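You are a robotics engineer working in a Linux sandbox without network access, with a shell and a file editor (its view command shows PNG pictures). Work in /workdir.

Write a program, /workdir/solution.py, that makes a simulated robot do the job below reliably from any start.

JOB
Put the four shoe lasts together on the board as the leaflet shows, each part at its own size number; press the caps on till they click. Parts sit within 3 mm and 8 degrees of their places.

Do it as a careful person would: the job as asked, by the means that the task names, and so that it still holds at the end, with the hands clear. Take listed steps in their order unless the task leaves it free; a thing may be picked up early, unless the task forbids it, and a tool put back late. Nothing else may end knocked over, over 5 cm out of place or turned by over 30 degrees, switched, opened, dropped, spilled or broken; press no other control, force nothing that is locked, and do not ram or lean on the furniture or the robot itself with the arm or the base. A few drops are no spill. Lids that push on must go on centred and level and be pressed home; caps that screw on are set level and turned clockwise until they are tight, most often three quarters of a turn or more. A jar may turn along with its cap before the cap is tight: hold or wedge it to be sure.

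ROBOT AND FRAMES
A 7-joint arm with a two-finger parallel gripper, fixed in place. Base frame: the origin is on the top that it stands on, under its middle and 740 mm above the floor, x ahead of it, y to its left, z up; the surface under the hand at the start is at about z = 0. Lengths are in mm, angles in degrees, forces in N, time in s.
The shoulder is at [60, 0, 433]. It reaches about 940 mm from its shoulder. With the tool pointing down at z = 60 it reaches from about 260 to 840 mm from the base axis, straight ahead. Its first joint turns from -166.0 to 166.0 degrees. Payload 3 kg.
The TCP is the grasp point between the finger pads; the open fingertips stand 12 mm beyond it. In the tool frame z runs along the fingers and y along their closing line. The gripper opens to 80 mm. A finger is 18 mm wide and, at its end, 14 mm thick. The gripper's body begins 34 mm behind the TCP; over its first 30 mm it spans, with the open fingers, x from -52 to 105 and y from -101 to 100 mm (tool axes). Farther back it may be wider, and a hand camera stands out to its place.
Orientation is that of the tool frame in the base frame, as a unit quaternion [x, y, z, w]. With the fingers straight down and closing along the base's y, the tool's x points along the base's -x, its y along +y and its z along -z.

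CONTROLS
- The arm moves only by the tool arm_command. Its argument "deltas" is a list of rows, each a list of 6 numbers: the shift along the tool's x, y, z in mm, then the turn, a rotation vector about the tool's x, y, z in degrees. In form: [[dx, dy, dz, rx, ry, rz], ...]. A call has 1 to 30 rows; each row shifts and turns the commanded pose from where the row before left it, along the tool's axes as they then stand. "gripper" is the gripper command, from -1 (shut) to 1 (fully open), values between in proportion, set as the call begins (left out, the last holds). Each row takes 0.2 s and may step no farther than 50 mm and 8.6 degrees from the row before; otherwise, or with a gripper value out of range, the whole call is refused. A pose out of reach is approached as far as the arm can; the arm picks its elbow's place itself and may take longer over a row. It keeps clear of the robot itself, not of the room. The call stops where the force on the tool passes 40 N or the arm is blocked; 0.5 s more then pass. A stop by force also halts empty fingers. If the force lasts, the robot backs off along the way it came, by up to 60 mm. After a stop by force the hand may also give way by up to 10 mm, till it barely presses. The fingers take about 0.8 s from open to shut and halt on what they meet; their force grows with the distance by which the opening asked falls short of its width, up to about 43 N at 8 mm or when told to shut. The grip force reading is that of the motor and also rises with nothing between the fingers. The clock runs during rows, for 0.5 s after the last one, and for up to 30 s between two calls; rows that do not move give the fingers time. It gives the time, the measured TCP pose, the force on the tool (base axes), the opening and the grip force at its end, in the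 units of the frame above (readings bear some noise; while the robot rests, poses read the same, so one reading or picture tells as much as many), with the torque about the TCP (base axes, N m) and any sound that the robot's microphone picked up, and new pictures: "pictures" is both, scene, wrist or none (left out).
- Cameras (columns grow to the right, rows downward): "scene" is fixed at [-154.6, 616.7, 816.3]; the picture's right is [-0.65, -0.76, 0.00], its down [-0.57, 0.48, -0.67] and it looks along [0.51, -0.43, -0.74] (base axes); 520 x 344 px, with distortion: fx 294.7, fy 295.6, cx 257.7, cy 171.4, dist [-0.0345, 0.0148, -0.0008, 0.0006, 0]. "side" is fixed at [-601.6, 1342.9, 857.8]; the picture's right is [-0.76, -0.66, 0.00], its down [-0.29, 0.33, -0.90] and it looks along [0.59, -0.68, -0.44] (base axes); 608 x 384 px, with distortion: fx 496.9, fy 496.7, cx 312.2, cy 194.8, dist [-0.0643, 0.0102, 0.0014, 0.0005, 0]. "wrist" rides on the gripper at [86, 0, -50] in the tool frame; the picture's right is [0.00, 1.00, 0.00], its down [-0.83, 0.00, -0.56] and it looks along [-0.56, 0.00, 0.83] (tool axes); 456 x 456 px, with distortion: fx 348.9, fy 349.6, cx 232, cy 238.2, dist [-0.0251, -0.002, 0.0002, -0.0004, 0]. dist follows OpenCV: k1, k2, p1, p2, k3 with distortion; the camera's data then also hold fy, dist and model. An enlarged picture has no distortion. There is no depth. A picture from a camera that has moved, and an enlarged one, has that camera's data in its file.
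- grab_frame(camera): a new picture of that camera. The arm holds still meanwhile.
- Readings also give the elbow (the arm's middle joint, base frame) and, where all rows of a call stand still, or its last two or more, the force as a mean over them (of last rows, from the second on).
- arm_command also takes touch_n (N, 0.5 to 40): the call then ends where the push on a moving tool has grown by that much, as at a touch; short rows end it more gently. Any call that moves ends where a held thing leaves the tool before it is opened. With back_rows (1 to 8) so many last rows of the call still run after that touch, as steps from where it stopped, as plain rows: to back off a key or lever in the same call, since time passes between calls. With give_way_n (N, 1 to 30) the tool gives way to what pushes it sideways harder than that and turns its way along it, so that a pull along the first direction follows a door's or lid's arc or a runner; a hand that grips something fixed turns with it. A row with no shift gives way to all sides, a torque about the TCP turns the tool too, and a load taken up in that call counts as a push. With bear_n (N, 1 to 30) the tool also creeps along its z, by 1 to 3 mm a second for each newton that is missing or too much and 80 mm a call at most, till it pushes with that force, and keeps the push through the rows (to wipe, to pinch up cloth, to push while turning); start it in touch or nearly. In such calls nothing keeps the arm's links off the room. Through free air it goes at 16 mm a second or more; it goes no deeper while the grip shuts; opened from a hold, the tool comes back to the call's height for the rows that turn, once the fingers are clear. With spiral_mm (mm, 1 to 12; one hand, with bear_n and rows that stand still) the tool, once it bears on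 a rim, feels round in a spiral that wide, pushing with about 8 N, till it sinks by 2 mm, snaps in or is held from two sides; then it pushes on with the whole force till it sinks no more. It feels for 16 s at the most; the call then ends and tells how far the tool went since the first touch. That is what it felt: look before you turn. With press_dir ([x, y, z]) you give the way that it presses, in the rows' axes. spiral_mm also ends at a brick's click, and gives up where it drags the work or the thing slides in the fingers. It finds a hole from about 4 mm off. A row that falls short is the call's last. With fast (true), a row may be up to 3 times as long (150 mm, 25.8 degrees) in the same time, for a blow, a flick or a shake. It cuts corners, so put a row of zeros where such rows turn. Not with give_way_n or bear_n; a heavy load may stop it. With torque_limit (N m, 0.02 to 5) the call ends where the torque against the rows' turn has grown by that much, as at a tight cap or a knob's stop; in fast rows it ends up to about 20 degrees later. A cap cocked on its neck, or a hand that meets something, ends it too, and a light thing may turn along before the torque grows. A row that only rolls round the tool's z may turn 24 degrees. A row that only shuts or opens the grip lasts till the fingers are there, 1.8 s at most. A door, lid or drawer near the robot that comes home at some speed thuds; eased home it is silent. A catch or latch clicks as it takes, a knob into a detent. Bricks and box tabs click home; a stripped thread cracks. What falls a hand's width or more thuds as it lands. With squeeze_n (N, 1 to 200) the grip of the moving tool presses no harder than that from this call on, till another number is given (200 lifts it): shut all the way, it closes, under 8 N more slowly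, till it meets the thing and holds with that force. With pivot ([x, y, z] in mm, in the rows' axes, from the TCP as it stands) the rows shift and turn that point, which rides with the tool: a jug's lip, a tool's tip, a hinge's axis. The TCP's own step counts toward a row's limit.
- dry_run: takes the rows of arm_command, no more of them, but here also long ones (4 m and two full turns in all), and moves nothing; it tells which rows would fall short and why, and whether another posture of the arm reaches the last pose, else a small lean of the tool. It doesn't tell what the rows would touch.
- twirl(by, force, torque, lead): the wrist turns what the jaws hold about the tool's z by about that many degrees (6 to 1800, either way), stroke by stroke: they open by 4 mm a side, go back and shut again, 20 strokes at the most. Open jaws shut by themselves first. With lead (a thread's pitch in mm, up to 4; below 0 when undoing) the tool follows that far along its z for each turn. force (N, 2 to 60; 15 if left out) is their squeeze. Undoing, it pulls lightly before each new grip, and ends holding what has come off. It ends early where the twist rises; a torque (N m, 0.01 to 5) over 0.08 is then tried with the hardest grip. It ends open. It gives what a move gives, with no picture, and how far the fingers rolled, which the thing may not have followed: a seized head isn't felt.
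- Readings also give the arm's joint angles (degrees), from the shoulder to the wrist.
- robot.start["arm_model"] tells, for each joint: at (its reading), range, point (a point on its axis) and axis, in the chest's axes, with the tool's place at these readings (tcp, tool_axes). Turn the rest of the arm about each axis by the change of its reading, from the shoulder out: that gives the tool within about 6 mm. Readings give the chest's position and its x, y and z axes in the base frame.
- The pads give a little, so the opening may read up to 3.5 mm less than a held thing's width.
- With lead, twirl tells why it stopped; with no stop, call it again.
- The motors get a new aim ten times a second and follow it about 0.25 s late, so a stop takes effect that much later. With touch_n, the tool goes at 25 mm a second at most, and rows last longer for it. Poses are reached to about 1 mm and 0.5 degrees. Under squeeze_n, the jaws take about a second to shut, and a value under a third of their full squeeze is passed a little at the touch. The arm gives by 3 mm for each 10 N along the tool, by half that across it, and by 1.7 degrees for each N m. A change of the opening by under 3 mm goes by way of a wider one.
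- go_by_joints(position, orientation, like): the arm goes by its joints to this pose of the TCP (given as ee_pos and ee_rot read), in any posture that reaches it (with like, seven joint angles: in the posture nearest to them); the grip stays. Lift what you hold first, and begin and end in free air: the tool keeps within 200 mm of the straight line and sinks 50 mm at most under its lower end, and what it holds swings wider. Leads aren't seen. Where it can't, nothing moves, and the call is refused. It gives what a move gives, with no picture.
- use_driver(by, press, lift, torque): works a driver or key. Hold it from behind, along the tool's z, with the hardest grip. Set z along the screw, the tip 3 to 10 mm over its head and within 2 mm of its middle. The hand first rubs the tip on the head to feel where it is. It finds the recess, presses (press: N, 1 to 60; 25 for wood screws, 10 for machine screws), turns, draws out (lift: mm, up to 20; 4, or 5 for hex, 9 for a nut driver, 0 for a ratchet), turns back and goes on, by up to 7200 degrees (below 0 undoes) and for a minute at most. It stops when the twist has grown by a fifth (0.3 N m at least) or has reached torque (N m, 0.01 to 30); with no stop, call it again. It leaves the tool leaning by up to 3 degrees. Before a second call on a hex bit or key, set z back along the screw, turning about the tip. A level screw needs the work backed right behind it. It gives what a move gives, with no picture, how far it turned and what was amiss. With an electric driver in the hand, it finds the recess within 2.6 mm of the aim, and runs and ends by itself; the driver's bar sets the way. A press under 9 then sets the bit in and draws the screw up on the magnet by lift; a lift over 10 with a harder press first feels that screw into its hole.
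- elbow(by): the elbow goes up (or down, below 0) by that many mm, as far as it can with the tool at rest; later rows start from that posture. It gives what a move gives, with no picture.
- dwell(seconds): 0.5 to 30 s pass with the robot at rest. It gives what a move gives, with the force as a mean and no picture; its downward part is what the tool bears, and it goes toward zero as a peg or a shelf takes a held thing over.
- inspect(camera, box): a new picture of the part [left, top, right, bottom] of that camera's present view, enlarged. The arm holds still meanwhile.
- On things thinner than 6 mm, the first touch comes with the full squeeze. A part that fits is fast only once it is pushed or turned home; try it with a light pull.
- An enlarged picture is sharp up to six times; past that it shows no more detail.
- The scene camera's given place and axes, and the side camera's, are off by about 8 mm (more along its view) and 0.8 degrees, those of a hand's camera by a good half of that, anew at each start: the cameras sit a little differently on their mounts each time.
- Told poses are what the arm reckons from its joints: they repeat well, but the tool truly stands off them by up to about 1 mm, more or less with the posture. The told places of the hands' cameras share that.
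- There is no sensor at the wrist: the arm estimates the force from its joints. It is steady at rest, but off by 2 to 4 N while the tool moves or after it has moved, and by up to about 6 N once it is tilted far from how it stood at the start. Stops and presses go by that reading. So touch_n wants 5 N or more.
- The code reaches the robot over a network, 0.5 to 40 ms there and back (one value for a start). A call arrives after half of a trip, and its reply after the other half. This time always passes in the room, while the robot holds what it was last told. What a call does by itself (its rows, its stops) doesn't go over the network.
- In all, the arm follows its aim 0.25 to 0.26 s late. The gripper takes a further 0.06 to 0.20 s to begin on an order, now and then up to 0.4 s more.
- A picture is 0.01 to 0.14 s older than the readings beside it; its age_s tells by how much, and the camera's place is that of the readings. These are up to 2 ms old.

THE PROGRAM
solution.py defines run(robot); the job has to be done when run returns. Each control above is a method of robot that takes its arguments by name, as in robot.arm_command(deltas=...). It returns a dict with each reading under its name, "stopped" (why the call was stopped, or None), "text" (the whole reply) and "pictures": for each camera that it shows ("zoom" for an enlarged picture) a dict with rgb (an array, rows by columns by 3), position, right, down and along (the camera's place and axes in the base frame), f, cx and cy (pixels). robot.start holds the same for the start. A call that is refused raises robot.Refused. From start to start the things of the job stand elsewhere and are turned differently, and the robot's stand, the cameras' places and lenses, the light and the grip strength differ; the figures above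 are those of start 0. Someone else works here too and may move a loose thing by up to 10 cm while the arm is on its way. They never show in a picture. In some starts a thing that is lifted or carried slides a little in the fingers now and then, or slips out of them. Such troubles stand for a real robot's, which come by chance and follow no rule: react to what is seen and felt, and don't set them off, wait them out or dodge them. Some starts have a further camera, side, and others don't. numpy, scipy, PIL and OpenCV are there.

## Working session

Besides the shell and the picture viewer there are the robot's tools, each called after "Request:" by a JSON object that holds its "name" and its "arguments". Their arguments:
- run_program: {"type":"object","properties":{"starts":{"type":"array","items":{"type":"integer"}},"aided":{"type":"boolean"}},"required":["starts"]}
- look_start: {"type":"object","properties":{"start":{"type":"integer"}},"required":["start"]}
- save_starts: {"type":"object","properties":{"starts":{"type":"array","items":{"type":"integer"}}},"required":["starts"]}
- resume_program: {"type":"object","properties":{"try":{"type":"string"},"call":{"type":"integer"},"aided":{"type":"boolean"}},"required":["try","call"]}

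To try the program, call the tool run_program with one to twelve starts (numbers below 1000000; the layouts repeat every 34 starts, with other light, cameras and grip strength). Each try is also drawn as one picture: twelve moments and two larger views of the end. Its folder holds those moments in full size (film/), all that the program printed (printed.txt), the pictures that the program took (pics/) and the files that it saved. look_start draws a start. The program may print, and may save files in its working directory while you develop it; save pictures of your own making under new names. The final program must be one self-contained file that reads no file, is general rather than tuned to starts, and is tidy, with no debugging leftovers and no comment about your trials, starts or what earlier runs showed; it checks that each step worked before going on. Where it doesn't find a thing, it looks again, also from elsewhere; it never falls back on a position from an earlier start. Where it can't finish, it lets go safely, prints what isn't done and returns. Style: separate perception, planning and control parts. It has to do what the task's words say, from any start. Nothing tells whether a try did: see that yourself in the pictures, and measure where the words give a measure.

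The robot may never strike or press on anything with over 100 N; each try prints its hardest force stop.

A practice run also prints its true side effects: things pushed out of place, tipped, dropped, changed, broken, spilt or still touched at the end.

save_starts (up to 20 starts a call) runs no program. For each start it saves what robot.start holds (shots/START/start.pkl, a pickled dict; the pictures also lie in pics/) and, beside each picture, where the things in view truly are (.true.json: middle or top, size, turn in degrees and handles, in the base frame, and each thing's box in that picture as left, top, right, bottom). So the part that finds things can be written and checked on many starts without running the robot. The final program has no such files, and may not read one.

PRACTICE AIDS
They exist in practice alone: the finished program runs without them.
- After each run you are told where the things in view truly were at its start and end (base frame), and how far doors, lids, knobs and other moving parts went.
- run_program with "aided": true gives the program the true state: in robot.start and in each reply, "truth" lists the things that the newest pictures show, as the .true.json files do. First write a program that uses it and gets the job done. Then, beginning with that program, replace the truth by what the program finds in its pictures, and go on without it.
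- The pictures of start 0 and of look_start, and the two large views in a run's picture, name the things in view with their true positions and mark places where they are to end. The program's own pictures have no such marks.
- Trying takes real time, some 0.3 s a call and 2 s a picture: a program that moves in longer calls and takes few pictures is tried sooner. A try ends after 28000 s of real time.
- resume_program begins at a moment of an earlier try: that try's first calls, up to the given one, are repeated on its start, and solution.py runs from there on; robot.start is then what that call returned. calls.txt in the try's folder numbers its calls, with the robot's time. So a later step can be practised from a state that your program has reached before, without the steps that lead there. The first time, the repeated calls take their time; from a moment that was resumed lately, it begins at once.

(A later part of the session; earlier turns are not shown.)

View /workdir/pics/m_scene2.png

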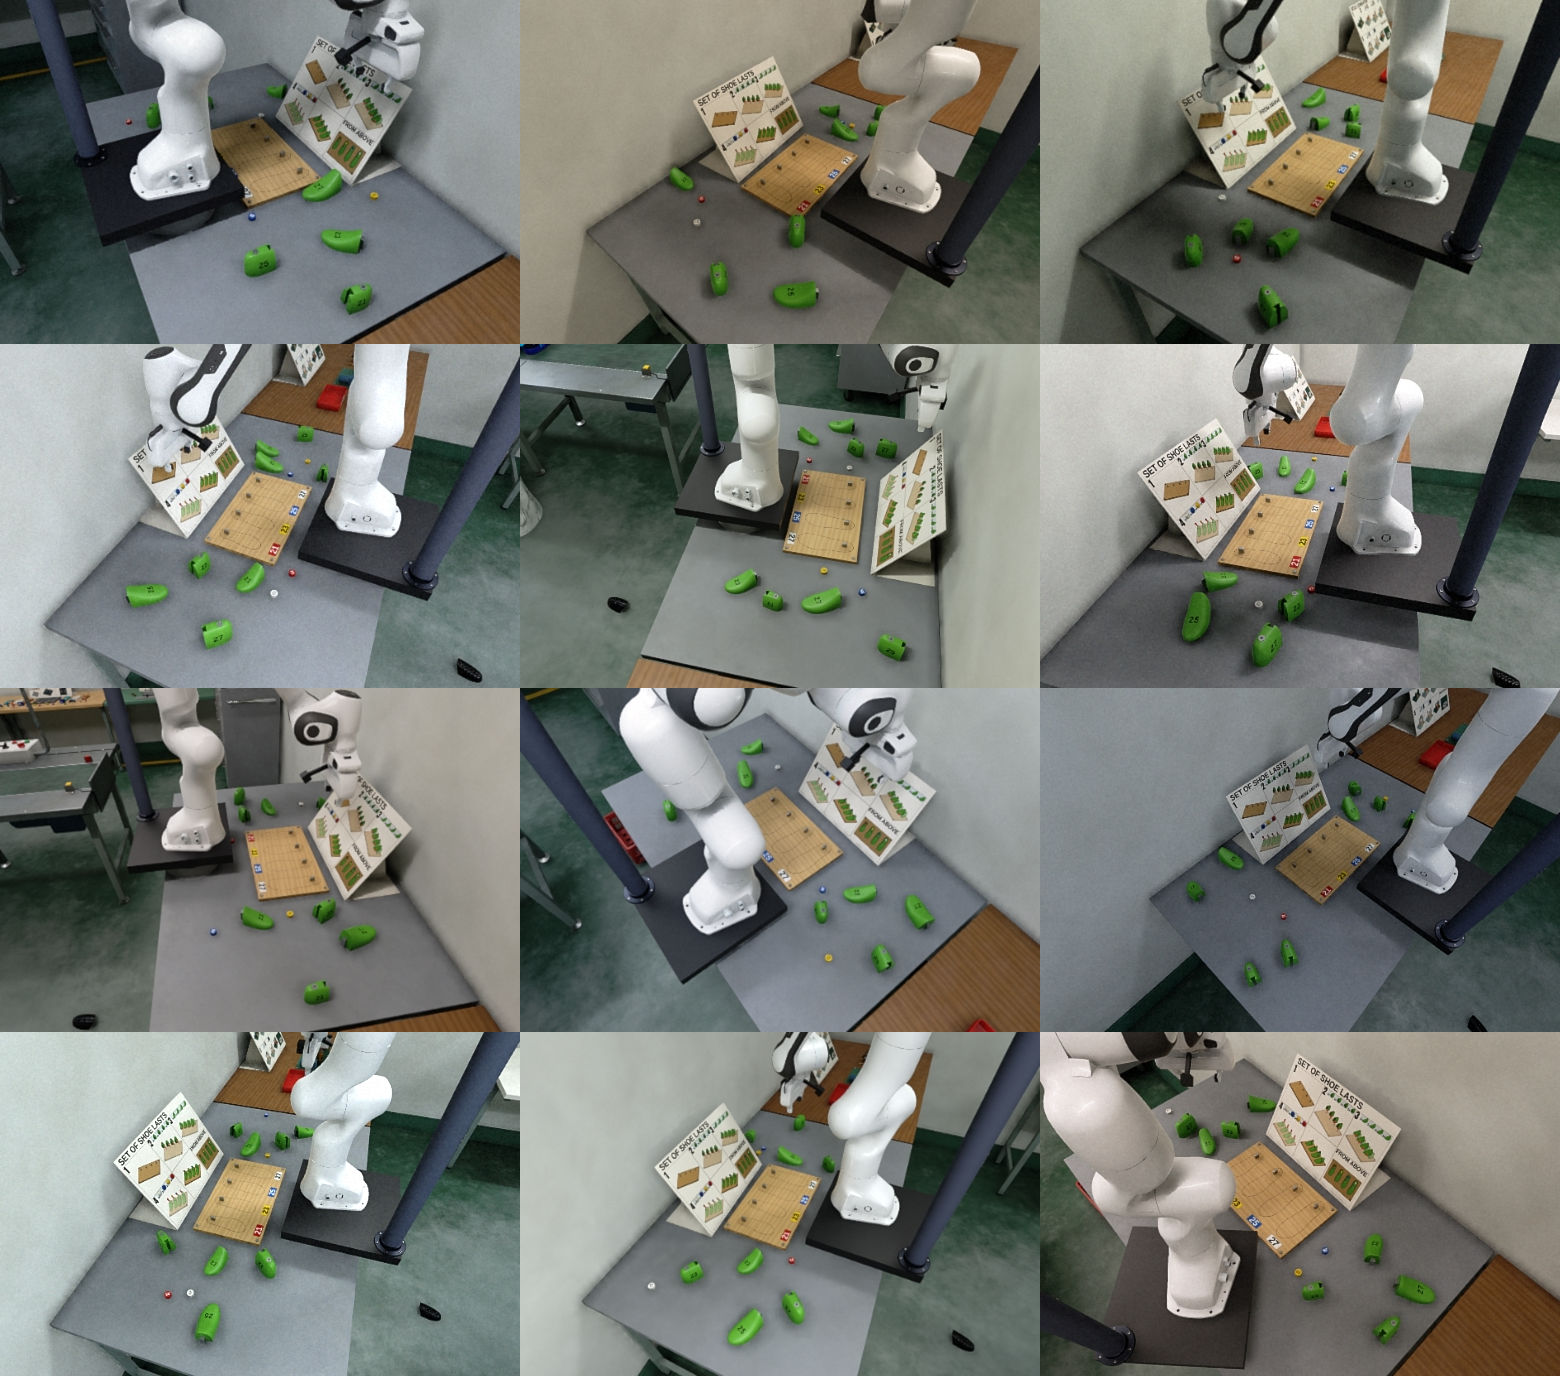

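View /workdir/runs/003_start18/pics/000_scene.png

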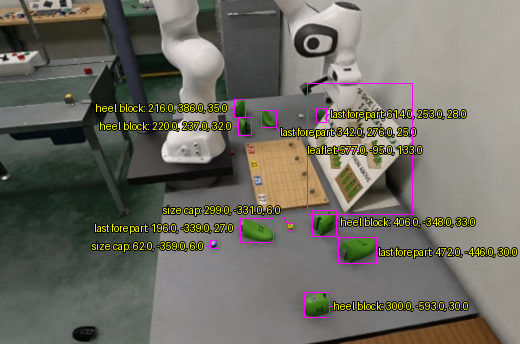

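View /workdir/runs/003_start18/pics/000_wrist.png

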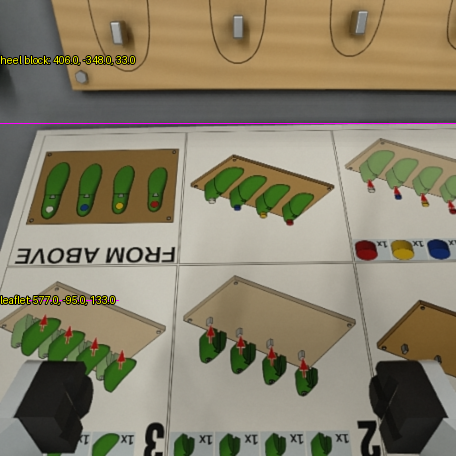

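```bash
cd /workdir; python3 -c "
import pickle
d=pickle.load(open('shots/18/start.pkl','rb'))
for k,v in d['pictures'].items():
    print(k,{a:(b if a!='rgb' else (b.shape,b.dtype)) for a,b in v.items()})
import glob,json
for s in range(36):
    d=pickle.load(open(f'shots/{s}/start.pkl','rb'))
    w=d['pictures']['wrist']
    import numpy as np
    from scipy.spatial.transform import Rotation as R
    r=R.from_quat(d['ee_rot']).as_matrix()
    print(s,w['f'],w['fy'],w['cx'],w['cy'],w['dist'],np.round(r.T@(np.array(w['position'])-d['ee_pos']),1),np.round(r.T@np.array(w['along']),3))
"
```

```text
scene {'position': array([ 123.8, -938.5,  748.7]), 'right': array([ 0.9886, -0.1509,  0.    ]), 'down': array([-0.099 , -0.6485, -0.7548]), 'along': array([ 0.1139,  0.7461, -0.656 ]), 'f': 314.5, 'cx': 257.7, 'cy': 171.4, 'fy': 315.4, 'dist': array([-0.0345,  0.0148, -0.0008,  0.0006,  0.    ]), 'model': 'radial', 'age_s': 0.03, 'rgb': ((344, 520, 3), dtype('uint8'))}
wrist {'position': array([ 383. , -120.9,  337.8]), 'right': array([-6.0e-04,  1.0e+00, -2.1e-03]), 'down': array([0.8274, 0.0017, 0.5617]), 'along': array([ 0.5617, -0.0014, -0.8274]), 'f': 348.9, 'cx': 232.0, 'cy': 238.2, 'fy': 349.6, 'dist': array([-0.0251, -0.002 ,  0.0002, -0.0004,  0.    ]), 'model': 'radial', 'age_s': 0.042, 'rgb': ((456, 456, 3), dtype('uint8'))}
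side {'position': array([ -378.9, -1273.8,   401.6]), 'right': array([ 0.8773, -0.4799,  0.    ]), 'down': array([-0.0987, -0.1804, -0.9786]), 'along': array([ 0.4697,  0.8586, -0.2056]), 'f': 496.9, 'cx': 312.2, 'cy': 194.8, 'fy': 496.7, 'dist': array([-0.0643,  0.0102,  0.0014,  0.0005,  0.    ]), 'model': 'radial', 'age_s': 0.021, 'rgb': ((384, 608, 3), dtype('uint8'))}
0 348.9 349.6 232.0 238.2 [-0.0251 -0.002   0.0002 -0.0004  0.    ] [ 85.5  -0.3 -51.3] [-0.564 -0.     0.826]
1 348.9 349.6 232.0 238.2 [-0.0251 -0.002   0.0002 -0.0004  0.    ] [ 86.1  -0.7 -51.1] [-0.564 -0.001  0.826]
2 348.9 349.6 232.0 238.2 [-0.0251 -0.002   0.0002 -0.0004  0.    ] [ 86.4  -0.1 -51.2] [-0.563  0.     0.827]
3 348.9 349.6 232.0 238.2 [-0.0251 -0.002   0.0002 -0.0004  0.    ] [ 86.   -0.4 -51.5] [-0.562 -0.001  0.827]
4 348.9 349.6 232.0 238.2 [-0.0251 -0.002   0.0002 -0.0004  0.    ] [ 86.2   0.6 -51.5] [-0.563 -0.001  0.826]
5 348.9 349.6 232.0 238.2 [-0.0251 -0.002   0.0002 -0.0004  0.    ] [ 86.5  -0.6 -51.5] [-0.563 -0.     0.827]
6 348.9 349.6 232.0 238.2 [-0.0251 -0.002   0.0002 -0.0004  0.    ] [ 86.2  -0.3 -51.3] [-0.561  0.001  0.828]
7 348.9 349.6 232.0 238.2 [-0.0251 -0.002   0.0002 -0.0004  0.    ] [ 86.6  -0.5 -51.4] [-0.562 -0.     0.828]
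8 348.9 349.6 232.0 238.2 [-0.0251 -0.002   0.0002 -0.0004  0.    ] [ 86.1   0.7 -51.6] [-0.564  0.001  0.826]
9 348.9 349.6 232.0 238.2 [-0.0251 -0.002   0.0002 -0.0004  0.    ] [ 86.8  -0.6 -51.3] [-0.563 -0.002  0.827]
10 348.9 349.6 232.0 238.2 [-0.0251 -0.002   0.0002 -0.0004  0.    ] [ 86.6   0.4 -51.4] [-0.562  0.002  0.827]
11 348.9 349.6 232.0 238.2 [-0.0251 -0.002   0.0002 -0.0004  0.    ] [ 86.5   0.1 -51.1] [-0.562  0.     0.827]
12 348.9 349.6 232.0 238.2 [-0.0251 -0.002   0.0002 -0.0004  0.    ] [ 85.5   0.1 -51.5] [-0.562  0.002  0.827]
13 348.9 349.6 232.0 238.2 [-0.0251 -0.002   0.0002 -0.0004  0.    ] [ 86.3   0.5 -51.4] [-0.562 -0.     0.827]
14 348.9 349.6 232.0 238.2 [-0.0251 -0.002   0.0002 -0.0004  0.    ] [ 85.7   0.2 -51.6] [-0.563  0.     0.826]
15 348.9 349.6 232.0 238.2 [-0.0251 -0.002   0.0002 -0.0004  0.    ] [ 86.2   0.5 -51.1] [-0.561  0.     0.828]
16 348.9 349.6 232.0 238.2 [-0.0251 -0.002   0.0002 -0.0004  0.    ] [ 85.9   0.4 -51.7] [-0.561 -0.     0.828]
17 348.9 349.6 232.0 238.2 [-0.0251 -0.002   0.0002 -0.0004  0.    ] [ 86.4   0.7 -51.5] [-0.561  0.001  0.828]
18 348.9 349.6 232.0 238.2 [-0.0251 -0.002   0.0002 -0.0004  0.    ] [ 86.9  -0.1 -51.2] [-0.563 -0.001  0.826]
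19 348.9 349.6 232.0 238.2 [-0.0251 -0.002   0.0002 -0.0004  0.    ] [ 86.6   0.4 -51.5] [-0.562  0.001  0.827]
20 348.9 349.6 232.0 238.2 [-0.0251 -0.002   0.0002 -0.0004  0.    ] [ 86.3  -0.8 -51.2] [-0.564  0.002  0.826]
21 348.9 349.6 232.0 238.2 [-0.0251 -0.002   0.0002 -0.0004  0.    ] [ 86.3  -0.9 -51.5] [-0.563  0.001  0.826]
22 348.9 349.6 232.0 238.2 [-0.0251 -0.002   0.0002 -0.0004  0.    ] [ 87.   -0.2 -51.6] [-0.56  -0.001  0.828]
23 348.9 349.6 232.0 238.2 [-0.0251 -0.002   0.0002 -0.0004  0.    ] [ 85.9   0.2 -51.2] [-0.563  0.001  0.827]
24 348.9 349.6 232.0 238.2 [-0.0251 -0.002   0.0002 -0.0004  0.    ] [ 86.6   0.2 -51.6] [-0.564 -0.     0.826]
25 348.9 349.6 232.0 238.2 [-0.0251 -0.002   0.0002 -0.0004  0.    ] [ 86.6  -0.8 -51.5] [-0.561  0.     0.828]
26 348.9 349.6 232.0 238.2 [-0.0251 -0.002   0.0002 -0.0004  0.    ] [ 86.5  -0.2 -51.3] [-0.563 -0.001  0.826]
27 348.9 349.6 232.0 238.2 [-0.0251 -0.002   0.0002 -0.0004  0.    ] [ 85.9   0.6 -51.2] [-0.564  0.001  0.826]
28 348.9 349.6 232.0 238.2 [-0.0251 -0.002   0.0002 -0.0004  0.    ] [ 87.1   0.1 -51. ] [-0.563  0.002  0.826]
29 348.9 349.6 232.0 238.2 [-0.0251 -0.002   0.0002 -0.0004  0.    ] [ 85.9  -0.4 -51.4] [-0.564  0.     0.826]
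30 348.9 349.6 232.0 238.2 [-0.0251 -0.002   0.0002 -0.0004  0.    ] [ 85.7   0.4 -51.3] [-0.562  0.     0.827]
31 348.9 349.6 232.0 238.2 [-0.0251 -0.002   0.0002 -0.0004  0.    ] [ 86.   -0.7 -51.1] [-0.561  0.001  0.828]
32 348.9 349.6 232.0 238.2 [-0.0251 -0.002   0.0002 -0.0004  0.    ] [ 87.   -0.1 -51.6] [-0.562  0.     0.827]
33 348.9 349.6 232.0 238.2 [-0.0251 -0.002   0.0002 -0.0004  0.    ] [ 86.8  -0.2 -51.5] [-0.562  0.001  0.827]
34 348.9 349.6 232.0 238.2 [-0.0251 -0.002   0.0002 -0.0004  0.    ] [ 86.1  -0.1 -51.2] [-0.563  0.001  0.826]
35 348.9 349.6 232.0 238.2 [-0.0251 -0.002   0.0002 -0.0004  0.    ] [ 86.3  -0.1 -50.6] [-0.562 -0.     0.827]
```

```bash
mkdir -p /workdir/dev; cd /workdir; cat > dev/exlib.py <<'E'
import numpy as np, pickle, cv2, json
from scipy.spatial.transform import Rotation as Rot

def down_rot(yaw, pitch=0.0):
    """yaw: heading of the camera's forward direction; pitch>0 tips the fingers forward."""
    base = np.array([[-1,0,0],[0,1,0],[0,0,-1.]])
    return Rot.from_euler('z',yaw,degrees=True).as_matrix() @ Rot.from_euler('y',-pitch,degrees=True).as_matrix() @ base

CAM_P=np.array([86.3,0,-51.3])
def cam_pose(target, dist, yaw, off):
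    """TCP pose so the camera looks at target; off = angle of the view from straight down"""
    R=down_rot(yaw, off-34.2)
    along=R@np.array([-0.562,0,0.827])
    c=np.array(target,float)-along*dist
    return c-R@CAM_P, R

class Arm:
    def __init__(s, robot):
        s.robot=robot; s.log=[]; s.upd(robot.start); s.cp=s.p.copy(); s.cR=s.R.copy()
    def upd(s,r):
        s.r=r
        if 'ee_pos' in r:
            s.p=np.array(r['ee_pos']); s.R=Rot.from_quat(r['ee_rot']).as_matrix()
        return r
    def rows(s,p,R,step=45,ang=8):
        p=np.array(p,float)
        rv=Rot.from_matrix(s.cR.T@R).as_rotvec()
        n=int(max(1,np.ceil(np.linalg.norm(p-s.cp)/step),np.ceil(np.degrees(np.linalg.norm(rv))/ang)))
        out=[];Rk=s.cR
        for k in range(n):
            out.append(list(Rk.T@(p-s.cp)/n)+list(np.degrees(rv)/n))
            Rk=Rk@Rot.from_rotvec(rv/n).as_matrix()
        return [[float(x) for x in r] for r in out]
    def go(s,p,R=None,step=45,ang=8,hold=0,**kw):
        R=s.cR if R is None else R
        rows=s.rows(p,R,step,ang)+[[0.]*6]*hold
        for i in range(0,len(rows),30):
            r=s.upd(s.robot.arm_command(deltas=rows[i:i+30],**kw))
            if r['stopped']:
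                print('stopped',r['stopped']); s.cp=s.p.copy(); s.cR=s.R.copy(); return r
        s.cp=np.array(p,float); s.cR=R
        print('go',np.round(p,1),'err',np.round(s.p-s.cp,1),np.round(np.degrees(Rot.from_matrix(s.R@s.cR.T).as_rotvec()),2),'F',r['contact_force'],'j',r['joint angles'],'t',r['time'])
        return r
    def shot(s,tag,box=None):
        r=s.robot.grab_frame(camera='wrist') if box is None else s.robot.inspect(camera='wrist',box=box)
        pic=list(r['pictures'].values())[0]
        s.log.append(dict(tag=tag,pic=pic,p=s.p,R=s.R,truth=r.get('truth'),box=box))
        return r
    def save(s,name):
        pickle.dump(s.log,open(name,'wb'))
E
cat > dev/ex1.py <<'E'
def run(robot):
    a=Arm(robot)
    print(robot.start.keys())
    a.go([330,-100,330],down_rot(0))
    a.go([330,38,330],down_rot(0))
    r=a.shot('over'); print(r.keys(), r['text'])
    a.go([380,38,260],down_rot(0,25))
    a.shot('leaf')
    r=a.shot('leafz',[0,100,228,328]); print(r['text'], {k:v for k,v in r['pictures']['zoom'].items() if k!='rgb'}, r['pictures']['zoom']['rgb'].shape)
    a.shot('leafz',[228,100,456,328])
    a.shot('leafz',[114,100,342,328])
    a.go([330,38,330],down_rot(0))
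    p,R=cam_pose([370,38,10],380,0,10); a.go(p,R)
    a.shot('board')
    r=a.shot('boardz',[0,0,456,456]); print({k:v for k,v in r['pictures']['zoom'].items() if k!='rgb'}, r['pictures']['zoom']['rgb'].shape)
    r=a.shot('boardz',[228,228,304,304]); print({k:v for k,v in r['pictures']['zoom'].items() if k!='rgb'}, r['pictures']['zoom']['rgb'].shape)
    r=a.shot('boardz',[100,228,356,304]); print({k:v for k,v in r['pictures']['zoom'].items() if k!='rgb'}, r['pictures']['zoom']['rgb'].shape)
    a.go([330,38,330],down_rot(0))
    a.go([400,-250,330],down_rot(0))
    for yaw,off in [(0,10),(-45,34),(-90,45),(-135,34)]:
        p,R=cam_pose([416,-269,30],260,yaw,off); a.go(p,R)
        a.shot('heel'); a.shot('heelz',[170,176,294,300])
    a.save('ex1.pkl')
E
cat dev/exlib.py dev/ex1.py > solution.py
```

```text
(no output)
```

Request:
{"name": "run_program", "arguments": {"starts": [0], "aided": true}}

```text
start 0: the program ran to its end; ended at 17 s after 28 calls; force stops 0; side effects: none; picture: runs/004_start0/film.png
truly, at the start (base frame, mm): heel block middle [416.0, -269.0, 30.0], turned -24.0 degrees; last forepart middle [297.0, 326.0, 25.0], turned 175.0 degrees; heel block middle [85.0, 460.0, 32.0], turned -32.0 degrees; last forepart middle [404.0, -376.0, 27.0], turned 5.0 degrees; heel block middle [301.0, -373.0, 33.0], turned 92.0 degrees; last forepart middle [492.0, 475.0, 28.0], turned 70.0 degrees; heel block middle [469.0, 338.0, 35.0], turned -80.0 degrees; last forepart middle [280.0, -186.0, 30.0], turned 102.0 degrees; size cap middle [323.0, 552.0, 6.0], turned -30.0 degrees; size cap middle [603.0, -262.0, 6.0], turned 25.0 degrees; size cap middle [337.0, -262.0, 6.0], turned 104.0 degrees; size cap middle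 [72.0, 278.0, 6.0], turned 44.0 degrees
truly, at the end (base frame, mm): heel block middle [416.0, -269.0, 30.0], turned -24.0 degrees; last forepart middle [297.0, 326.0, 25.0], turned 175.0 degrees; heel block middle [85.0, 460.0, 32.0], turned -32.0 degrees; last forepart middle [404.0, -376.0, 27.0], turned 5.0 degrees; heel block middle [301.0, -373.0, 33.0], turned 92.0 degrees; last forepart middle [492.0, 475.0, 28.0], turned 70.0 degrees; heel block middle [469.0, 338.0, 35.0], turned -80.0 degrees; last forepart middle [280.0, -186.0, 30.0], turned 102.0 degrees; size cap middle [323.0, 552.0, 6.0], turned -30.0 degrees; size cap middle [337.0, -262.0, 6.0], turned 104.0 degrees; size cap middle [72.0, 278.0, 6.0], turned 44.0 degrees; leaflet middle [591.0, 38.0, 133.0], turned -90.0 degrees
 38 330] err [-0.8 -0.1 -0.7] [-0.23  0.    0.11] F [-0.2, -1.5, -0.7] j [-17.4, -50.2, 31.4, 173.0, 28.5, 56.2, -12.9] t 3.3
dict_keys(['stopped', 'text', 'taken', 'truth', 'pictures']) taken
go [380  38 260] err [-45.5  -0.1  63.5] [ 0.2  22.82  0.16] F [-1.5, 0.8, 0.7] j [-20.8, -51.1, 36.6, 173.6, 34.8, 54.3, -16.9] t 4.0
1.97 times; it has an f, cx and cy of its own {'position': array([247. ,  37.5, 371.6]), 'right': array([-0.0016,  1.    ,  0.0035]), 'down': array([ 8.045e-01, -7.000e-04,  5.941e-01]), 'along': array([ 0.5941,  0.0037, -0.8045]), 'f': 686.8, 'cx': 463.7, 'cy': 276.6, 'age_s': 0.032} (456, 456, 3)
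go [330  38 330] err [-15.   -0.2  76.7] [-0.12 22.49 -0.12] F [-1.3, 0.3, -2.1] j [-29.5, -43.7, 32.5, 153.4, 18.2, 89.1, -13.1] t 5.4
go [361.7  38.  302. ] err [-27.5  -0.5  66.6] [-2.000e-02  2.257e+01 -1.100e-01] F [-1.7, -0.6, -1.2] j [-36.5, -14.8, 40.5, 141.2, 8.9, 97.5, -3.7] t 6.7
{'position': array([312.4,  37.3, 466.8]), 'right': array([3.e-03, 1.e+00, 9.e-04]), 'down': array([ 0.9764, -0.0028, -0.2158]), 'along': array([-0.2157,  0.0015, -0.9764]), 'f': 340.0, 'cx': 231.8, 'cy': 238.5, 'age_s': 0.018} (456, 456, 3)
{'position': array([312.4,  37.3, 466.9]), 'right': array([0.003, 1.   , 0.001]), 'down': array([ 0.9765, -0.0027, -0.2156]), 'along': array([-0.2155,  0.0016, -0.9765]), 'f': 2090.1, 'cx': 23.7, 'cy': 61.3, 'age_s': 0.048} (456, 456, 3)
{'position': array([312.4,  37.3, 466.9]), 'right': array([0.003 , 1.    , 0.0011]), 'down': array([ 0.9765, -0.0027, -0.2154]), 'along': array([-0.2153,  0.0017, -0.9765]), 'f': 618.9, 'cx': 235.0, 'cy': 178.5, 'age_s': 0.034} (456, 456, 3)
go [330  38 330] err [-14.2   0.3  76.9] [ 0.23 22.37  0.  ] F [-1.1, 1.4, -2.4] j [-29.8, -43.7, 32.6, 153.4, 18.5, 89.1, -13.5] t 8.1
go [ 400 -250  330] err [-20.2  -0.1  49.7] [ 0.35 22.48 -0.12] F [-0.9, 0.9, -2.0] j [-51.6, -10.0, 18.2, 135.3, -9.4, 73.5, -29.9] t 10.1
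go [ 428.5 -269.   203.9] err [-70.5  -0.2  49.1] [-0.25 22.83 -0.06] F [-1.4, 0.1, -1.7] j [-51.7, 16.9, 20.7, 127.2, -27.5, 82.0, -14.2] t 11.4
go [ 374.1 -227.1  193.9] err [-70.2   0.4  70.8] [-0.21 22.61 -0.46] F [0.5, -0.9, -2.1] j [-54.2, -9.7, 17.5, 155.3, -13.3, 53.1, 17.8] t 13.3
go [ 416.  -179.6  179.6] err [-79.1  -0.2  56.1] [-0.28 22.58 -0.25] F [-1.1, -1.7, -1.6] j [-53.6, -6.6, 28.7, 158.0, -23.2, 46.0, 81.5] t 15.1
go [ 457.9 -227.1  193.9] err [-76.9  -0.1  38.5] [ 0.1  22.46 -0.15] F [-1.3, 0.8, -2.4] j [-55.9, 5.3, 24.3, 143.8, -17.0, 52.0, 116.7] t 16.9
```

```bash
cd /workdir; ls runs/004_start0 runs/004_start0/pics; cat runs/004_start0/printed.txt | head -20; cat runs/004_start0/calls.txt
```

```text
runs/004_start0:
calls.txt
ex1.pkl
film
film.png
pics
printed.txt
solution.py

runs/004_start0/pics:
000_scene.json
000_scene.png
000_side.json
000_side.png
000_wrist.json
000_wrist.png
003_wrist.json
003_wrist.png
005_wrist.json
005_wrist.png
006_zoom.json
006_zoom.png
007_zoom.json
007_zoom.png
008_zoom.json
008_zoom.png
012_wrist.json
012_wrist.png
013_zoom.json
013_zoom.png
014_zoom.json
014_zoom.png
015_zoom.json
015_zoom.png
020_wrist.json
020_wrist.png
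021_zoom.json
021_zoom.png
023_wrist.json
023_wrist.png
024_zoom.json
024_zoom.png
026_wrist.json
026_wrist.png
027_zoom.json
027_zoom.png
030_wrist.json
030_wrist.png
031_zoom.json
031_zoom.png
dict_keys(['stopped', 'text', 'time', 'ee_pos', 'ee_rot', 'contact_force', 'wrist_torque', 'width', 'gripper_force', 'joint angles', 'elbow', 'chest position', 'chest axes', 'truth', 'pictures', 'arm_model'])
go [ 330 -100  330] err [-0.4  0.1  0. ] [-0.34  0.    0.  ] F [0.4, 0.3, -1.7] j [-34.7, -42.5, 17.7, 171.5, 15.0, 50.4, -31.2] t 1.9
go [330  38 330] err [-0.8 -0.1 -0.7] [-0.23  0.    0.11] F [-0.2, -1.5, -0.7] j [-17.4, -50.2, 31.4, 173.0, 28.5, 56.2, -12.9] t 3.3
dict_keys(['stopped', 'text', 'taken', 'truth', 'pictures']) taken
go [380  38 260] err [-45.5  -0.1  63.5] [ 0.2  22.82  0.16] F [-1.5, 0.8, 0.7] j [-20.8, -51.1, 36.6, 173.6, 34.8, 54.3, -16.9] t 4.0
1.97 times; it has an f, cx and cy of its own {'position': array([247. ,  37.5, 371.6]), 'right': array([-0.0016,  1.    ,  0.0035]), 'down': array([ 8.045e-01, -7.000e-04,  5.941e-01]), 'along': array([ 0.5941,  0.0037, -0.8045]), 'f': 686.8, 'cx': 463.7, 'cy': 276.6, 'age_s': 0.032} (456, 456, 3)
go [330  38 330] err [-15.   -0.2  76.7] [-0.12 22.49 -0.12] F [-1.3, 0.3, -2.1] j [-29.5, -43.7, 32.5, 153.4, 18.2, 89.1, -13.1] t 5.4
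go [361.7  38.  302. ] err [-27.5  -0.5  66.6] [-2.000e-02  2.257e+01 -1.100e-01] F [-1.7, -0.6, -1.2] j [-36.5, -14.8, 40.5, 141.2, 8.9, 97.5, -3.7] t 6.7
{'position': array([312.4,  37.3, 466.8]), 'right': array([3.e-03, 1.e+00, 9.e-04]), 'down': array([ 0.9764, -0.0028, -0.2158]), 'along': array([-0.2157,  0.0015, -0.9764]), 'f': 340.0, 'cx': 231.8, 'cy': 238.5, 'age_s': 0.018} (456, 456, 3)
{'position': array([312.4,  37.3, 466.9]), 'right': array([0.003, 1.   , 0.001]), 'down': array([ 0.9765, -0.0027, -0.2156]), 'along': array([-0.2155,  0.0016, -0.9765]), 'f': 2090.1, 'cx': 23.7, 'cy': 61.3, 'age_s': 0.048} (456, 456, 3)
{'position': array([312.4,  37.3, 466.9]), 'right': array([0.003 , 1.    , 0.0011]), 'down': array([ 0.9765, -0.0027, -0.2154]), 'along': array([-0.2153,  0.0017, -0.9765]), 'f': 618.9, 'cx': 235.0, 'cy': 178.5, 'age_s': 0.034} (456, 456, 3)
go [330  38 330] err [-14.2   0.3  76.9] [ 0.23 22.37  0.  ] F [-1.1, 1.4, -2.4] j [-29.8, -43.7, 32.6, 153.4, 18.5, 89.1, -13.5] t 8.1
go [ 400 -250  330] err [-20.2  -0.1  49.7] [ 0.35 22.48 -0.12] F [-0.9, 0.9, -2.0] j [-51.6, -10.0, 18.2, 135.3, -9.4, 73.5, -29.9] t 10.1
go [ 428.5 -269.   203.9] err [-70.5  -0.2  49.1] [-0.25 22.83 -0.06] F [-1.4, 0.1, -1.7] j [-51.7, 16.9, 20.7, 127.2, -27.5, 82.0, -14.2] t 11.4
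go [ 374.1 -227.1  193.9] err [-70.2   0.4  70.8] [-0.21 22.61 -0.46] F [0.5, -0.9, -2.1] j [-54.2, -9.7, 17.5, 155.3, -13.3, 53.1, 17.8] t 13.3
go [ 416.  -179.6  179.6] err [-79.1  -0.2  56.1] [-0.28 22.58 -0.25] F [-1.1, -1.7, -1.6] j [-53.6, -6.6, 28.7, 158.0, -23.2, 46.0, 81.5] t 15.1
go [ 457.9 -227.1  193.9] err [-76.9  -0.1  38.5] [ 0.1  22.46 -0.15] F [-1.3, 0.8, -2.4] j [-55.9, 5.3, 24.3, 143.8, -17.0, 52.0, 116.7] t 16.9
1 1.9 s arm_command
2 3.3 s arm_command
3 3.3 s grab_frame
4 4.0 s arm_command
5 4.0 s grab_frame
6 4.0 s inspect
7 4.0 s inspect
8 4.1 s inspect
9 5.4 s arm_command
10 6.7 s arm_command
11 6.7 s grab_frame
12 6.8 s inspect
13 6.8 s inspect
14 6.8 s inspect
15 8.1 s arm_command
16 10.1 s arm_command
17 11.4 s arm_command
18 11.4 s grab_frame
19 11.4 s inspect
20 13.3 s arm_command
21 13.3 s grab_frame
22 13.4 s inspect
23 15.1 s arm_command
24 15.1 s grab_frame
25 15.1 s inspect
26 16.9 s arm_command
27 16.9 s grab_frame
28 16.9 s inspect
```

View /workdir/runs/004_start0/film.png

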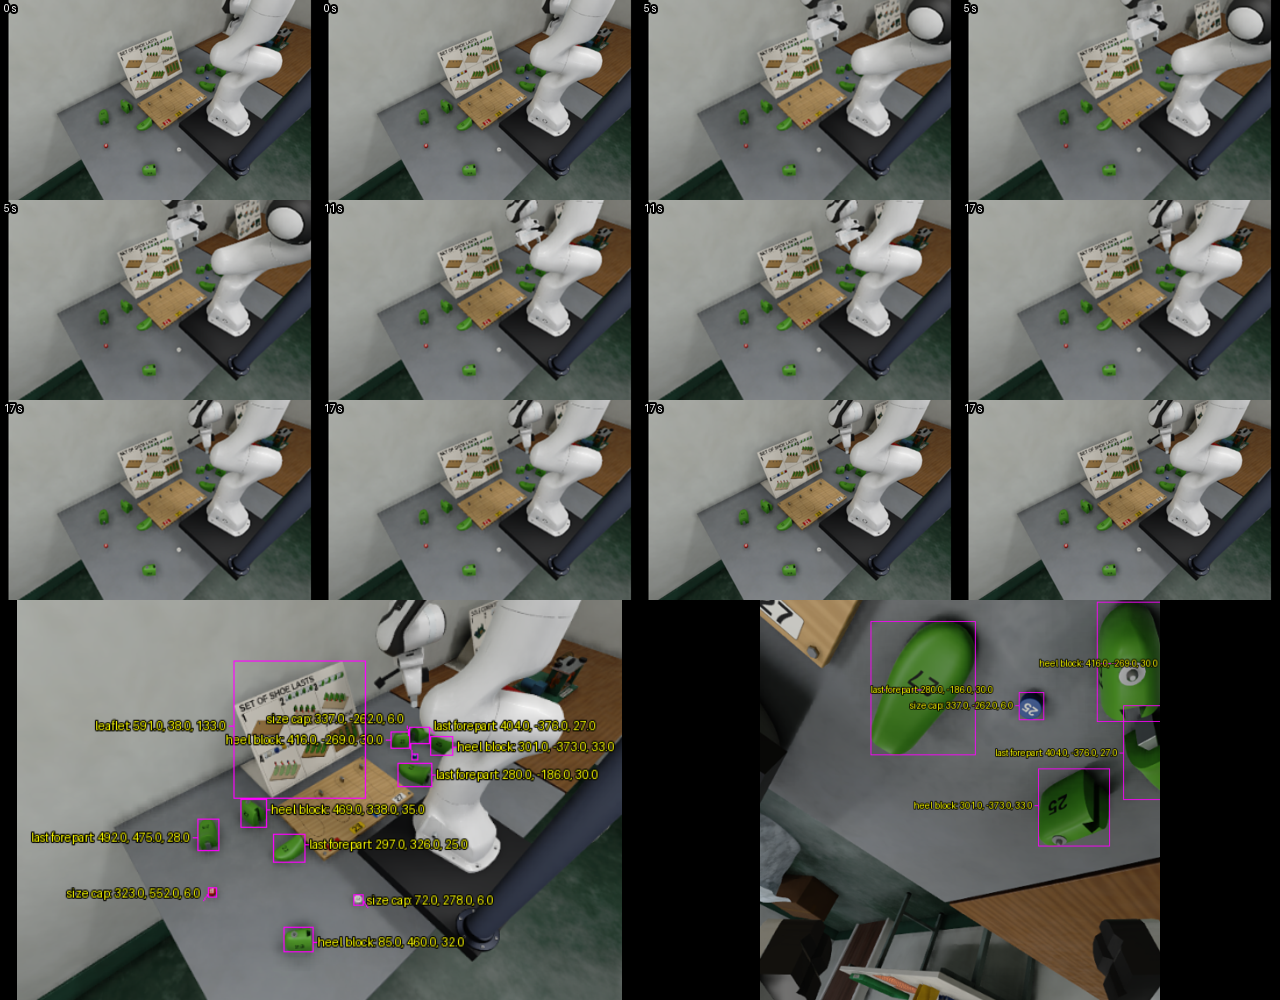

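```bash
cd /workdir; cat > dev/mont.py <<'E'
import sys, cv2, numpy as np
def mont(files,out,cols=3,size=None):
    ims=[cv2.imread(f) if isinstance(f,str) else f for f in files]
    h,w=ims[0].shape[:2]
    if size: w,h=size,int(size*h/w)
    ims=[cv2.resize(i,(w,h),interpolation=cv2.INTER_CUBIC if i.shape[1]<w else cv2.INTER_AREA) for i in ims]
    for f,i in zip(files,ims):
        if isinstance(f,str): cv2.putText(i,f.split('/')[-1][:-4],(3,14),0,0.5,(0,255,255),1)
    while len(ims)%cols: ims.append(np.zeros_like(ims[0]))
    cv2.imwrite(out,np.vstack([np.hstack(ims[i:i+cols]) for i in range(0,len(ims),cols)]))
if __name__=='__main__':
    mont(sys.argv[3:],sys.argv[1],int(sys.argv[2]))
E
P=runs/004_start0/pics; python3 dev/mont.py pics/a.png 4 $P/003_wrist.png $P/00[678]_zoom.png $P/012_wrist.png $P/01[345]_zoom.png $P/020_wrist.png $P/021_zoom.png $P/023_wrist.png $P/026_wrist.png
```

```text
(no output)
```

View /workdir/pics/a.png

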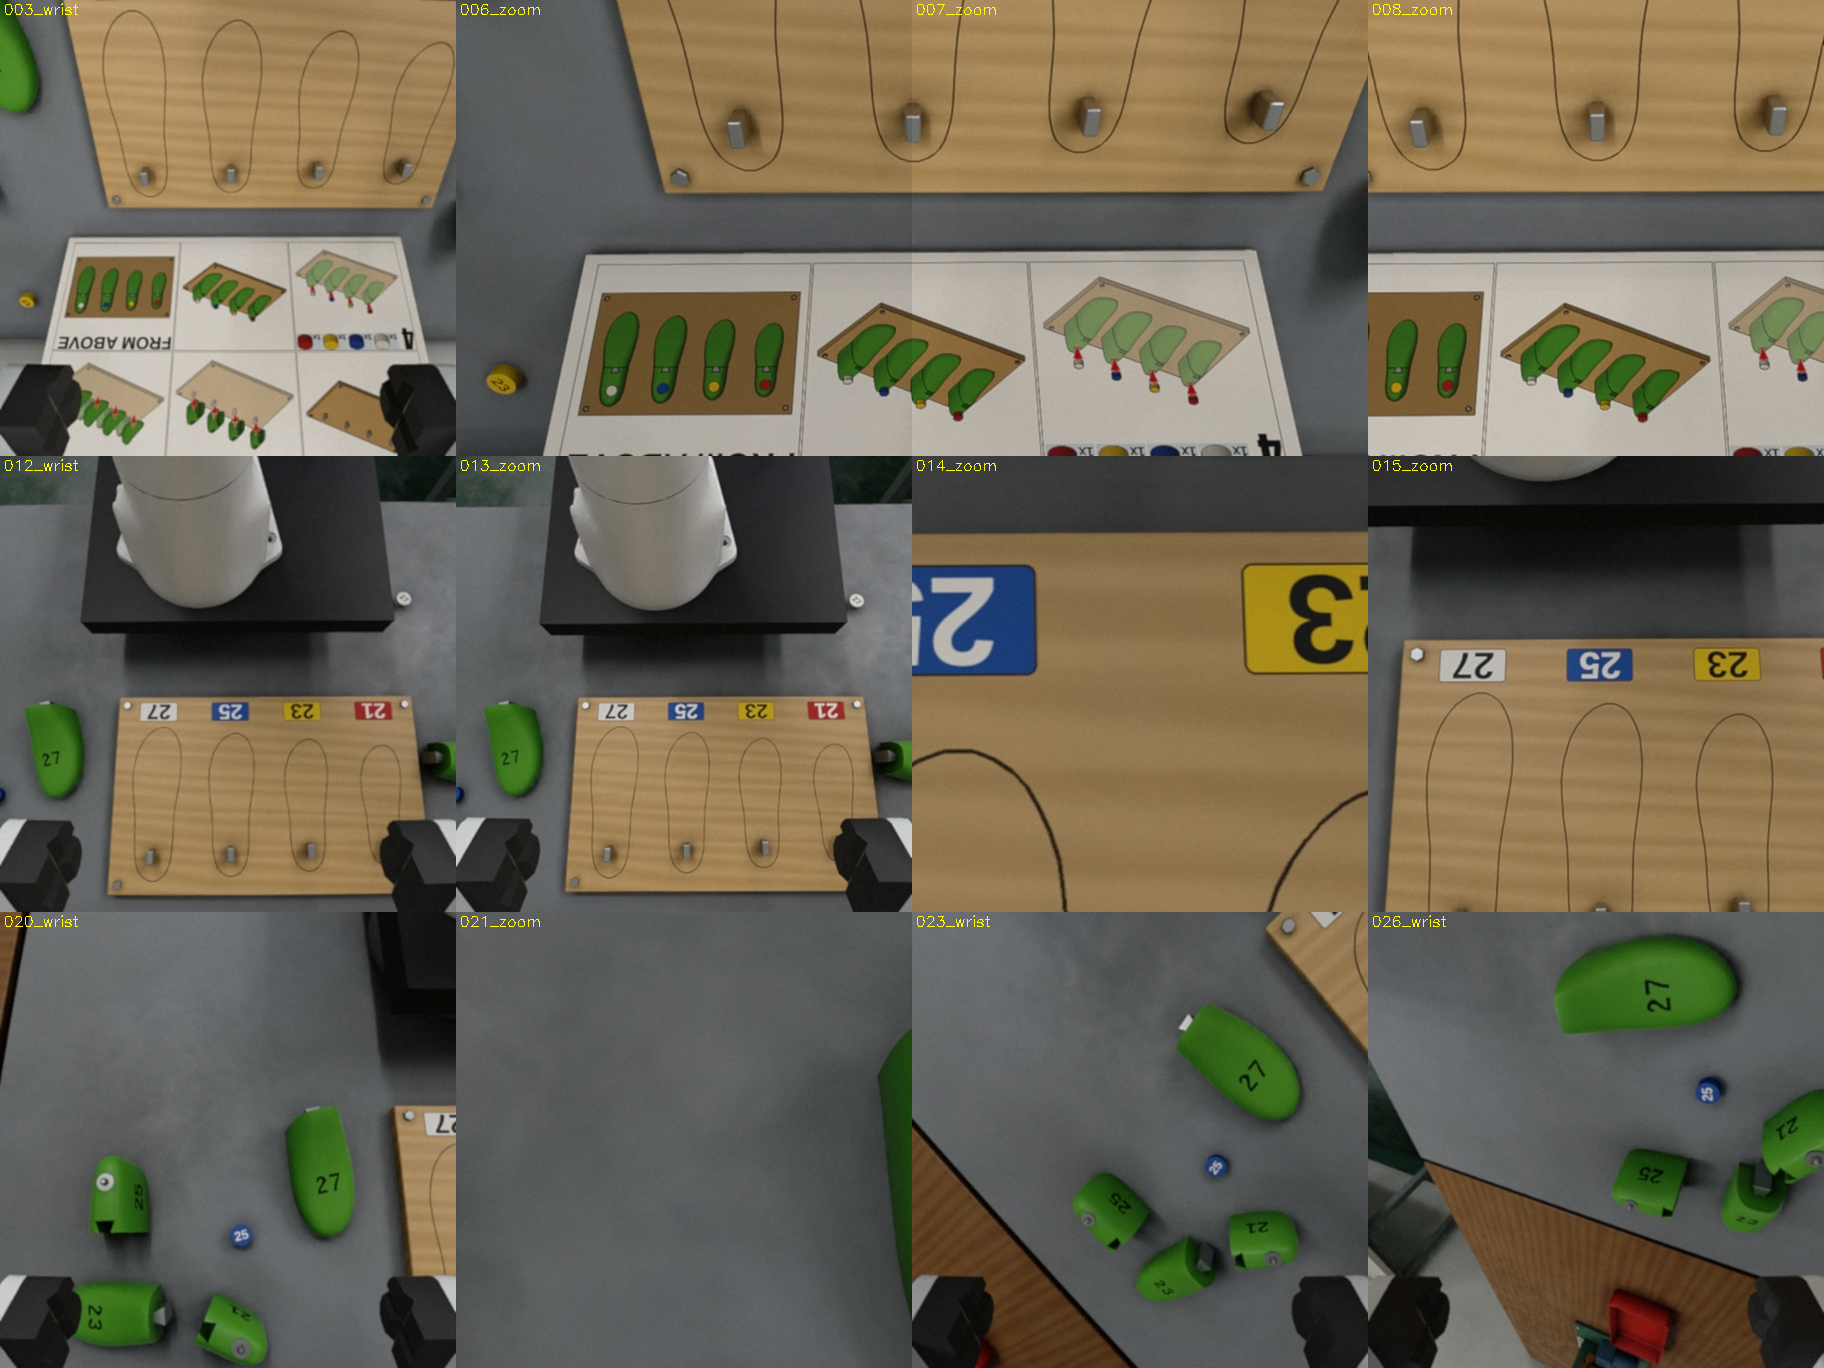

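```bash
cd /workdir; cat > dev/exlib.py <<'E'
import numpy as np, pickle, cv2, json
from scipy.spatial.transform import Rotation as Rot

def down_rot(yaw, pitch=0.0):
    """yaw: heading of the camera's forward direction; pitch>0 tips the fingers forward."""
    base = np.array([[-1,0,0],[0,1,0],[0,0,-1.]])
    return Rot.from_euler('z',yaw,degrees=True).as_matrix() @ Rot.from_euler('y',-pitch,degrees=True).as_matrix() @ base

CAM_P=np.array([86.3,0,-51.3])
def cam_pose(target, dist, yaw, off):
    """TCP pose so the camera looks at target; off = angle of the view from straight down"""
    R=down_rot(yaw, off-34.2)
    along=R@np.array([-0.562,0,0.827])
    c=np.array(target,float)-along*dist
    return c-R@CAM_P, R

class Arm:
    def __init__(s, robot):
        s.robot=robot; s.log=[]; s.upd(robot.start); s.cp=s.p.copy(); s.cR=s.R.copy(); s.last=None
    def upd(s,r):
        if 'ee_pos' in r:
            s.r=r
            s.p=np.array(r['ee_pos']); s.R=Rot.from_quat(r['ee_rot']).as_matrix()
        return r
    def rows(s,p,R,step=45,ang=8):
        p=np.array(p,float)
        rv=Rot.from_matrix(s.cR.T@R).as_rotvec()
        n=int(max(1,np.ceil(np.linalg.norm(p-s.cp)/step),np.ceil(np.degrees(np.linalg.norm(rv))/ang)))
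        out=[];Rk=s.cR
        for k in range(n):
            out.append(list(Rk.T@(p-s.cp)/n)+list(np.degrees(rv)/n))
            Rk=Rk@Rot.from_rotvec(rv/n).as_matrix()
        return [[float(x) for x in r] for r in out]
    def dry(s,p,R):
        r=s.robot.dry_run(deltas=s.rows(p,R,200,30))
        return r
    def sync(s):
        s.cp=s.p.copy(); s.cR=s.R.copy()
    def go(s,p,R=None,step=45,ang=8,hold=0,**kw):
        R=s.cR if R is None else R
        rows=s.rows(p,R,step,ang)+[[0.]*6]*hold
        for i in range(0,len(rows),30):
            r=s.upd(s.robot.arm_command(deltas=rows[i:i+30],**kw))
            if r['stopped']:
                print('stopped',r['stopped'],r['text']); s.sync(); return False
        s.cp=np.array(p,float); s.cR=R
        print('go',np.round(p,1),'err',np.round(s.p-s.cp,1),np.round(np.degrees(Rot.from_matrix(s.R@s.cR.T).as_rotvec()),2),'F',r['contact_force'],'w',r['width'],'j',r['joint angles'],'t',r['time'])
        if np.linalg.norm(s.p-s.cp)>5:
            print('SHORT',r['text']); s.sync(); return False
        return True
    def shot(s,tag,box=None,camera='wrist'):
        r=s.robot.grab_frame(camera=camera) if box is None else s.robot.inspect(camera=camera,box=[int(b) for b in box])
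        pic=list(r['pictures'].values())[0]
        if box is None: s.last=pic
        s.log.append(dict(tag=tag,pic=pic,p=s.p,R=s.R,truth=r.get('truth'),box=box,q=s.r['joint angles'],cp=s.cp,cR=s.cR))
        return pic
    def zoom(s,tag,pt,size):
        c=s.p+s.R@CAM_P
        A=s.R@np.array([[0,1,0],[-0.827,0,-0.562],[-0.562,0,0.827]]).T
        v=A.T@(np.array(pt)-c); u=232+349*v[0]/v[2]; w=238+349*v[1]/v[2]; h=max(38,349*size/v[2]/2)
        h=min(h,228); u=np.clip(u,h,456-h); w=np.clip(w,h,456-h)
        return s.shot(tag,[u-h,w-h,u+h,w+h])
    def save(s,name):
        pickle.dump(s.log,open(name,'wb'))
E
cat > dev/ex2.py <<'E'
def run(robot):
    a=Arm(robot)
    print(a.dry([200,0,200],down_rot(0)))
    print(a.dry([400,0,330],down_rot(0)))
    a.go([400,-100,330],down_rot(0))
    # board views for calibration
    for yaw,off,dist in [(0,8,380),(0,15,300),(45,15,380),(90,20,380),(135,20,380),(180,15,420),(90,5,400),(0,5,420),(-45,15,380),(-90,20,380)]:
        p,R=cam_pose([355,38,15],dist,yaw,off)
        print(yaw,off,dist,p,a.dry(p,R)['text'])
        a.go(p,R,hold=2)
        a.shot('board')
        a.zoom('bz',[355,38+90,15],230); a.zoom('bz',[355,38-90,15],230)
    a.go([400,0,330],down_rot(0))
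    for yaw,off,dist,y in [(0,34,170,0),(0,10,170,0),(60,40,170,0),(90,50,200,0),(-90,50,200,0)]:
        p,R=cam_pose([432,y,25],dist,yaw,off)
        print(yaw,off,dist,p,a.dry(p,R)['text'])
        a.go(p,R,hold=2)
        a.shot('peg'); a.zoom('pegz',[432,y,25],50)
    a.go([400,0,330],down_rot(0))
    a.save('ex2.pkl')
E
cat dev/exlib.py dev/ex2.py > solution.py
```

```text
(no output)
```

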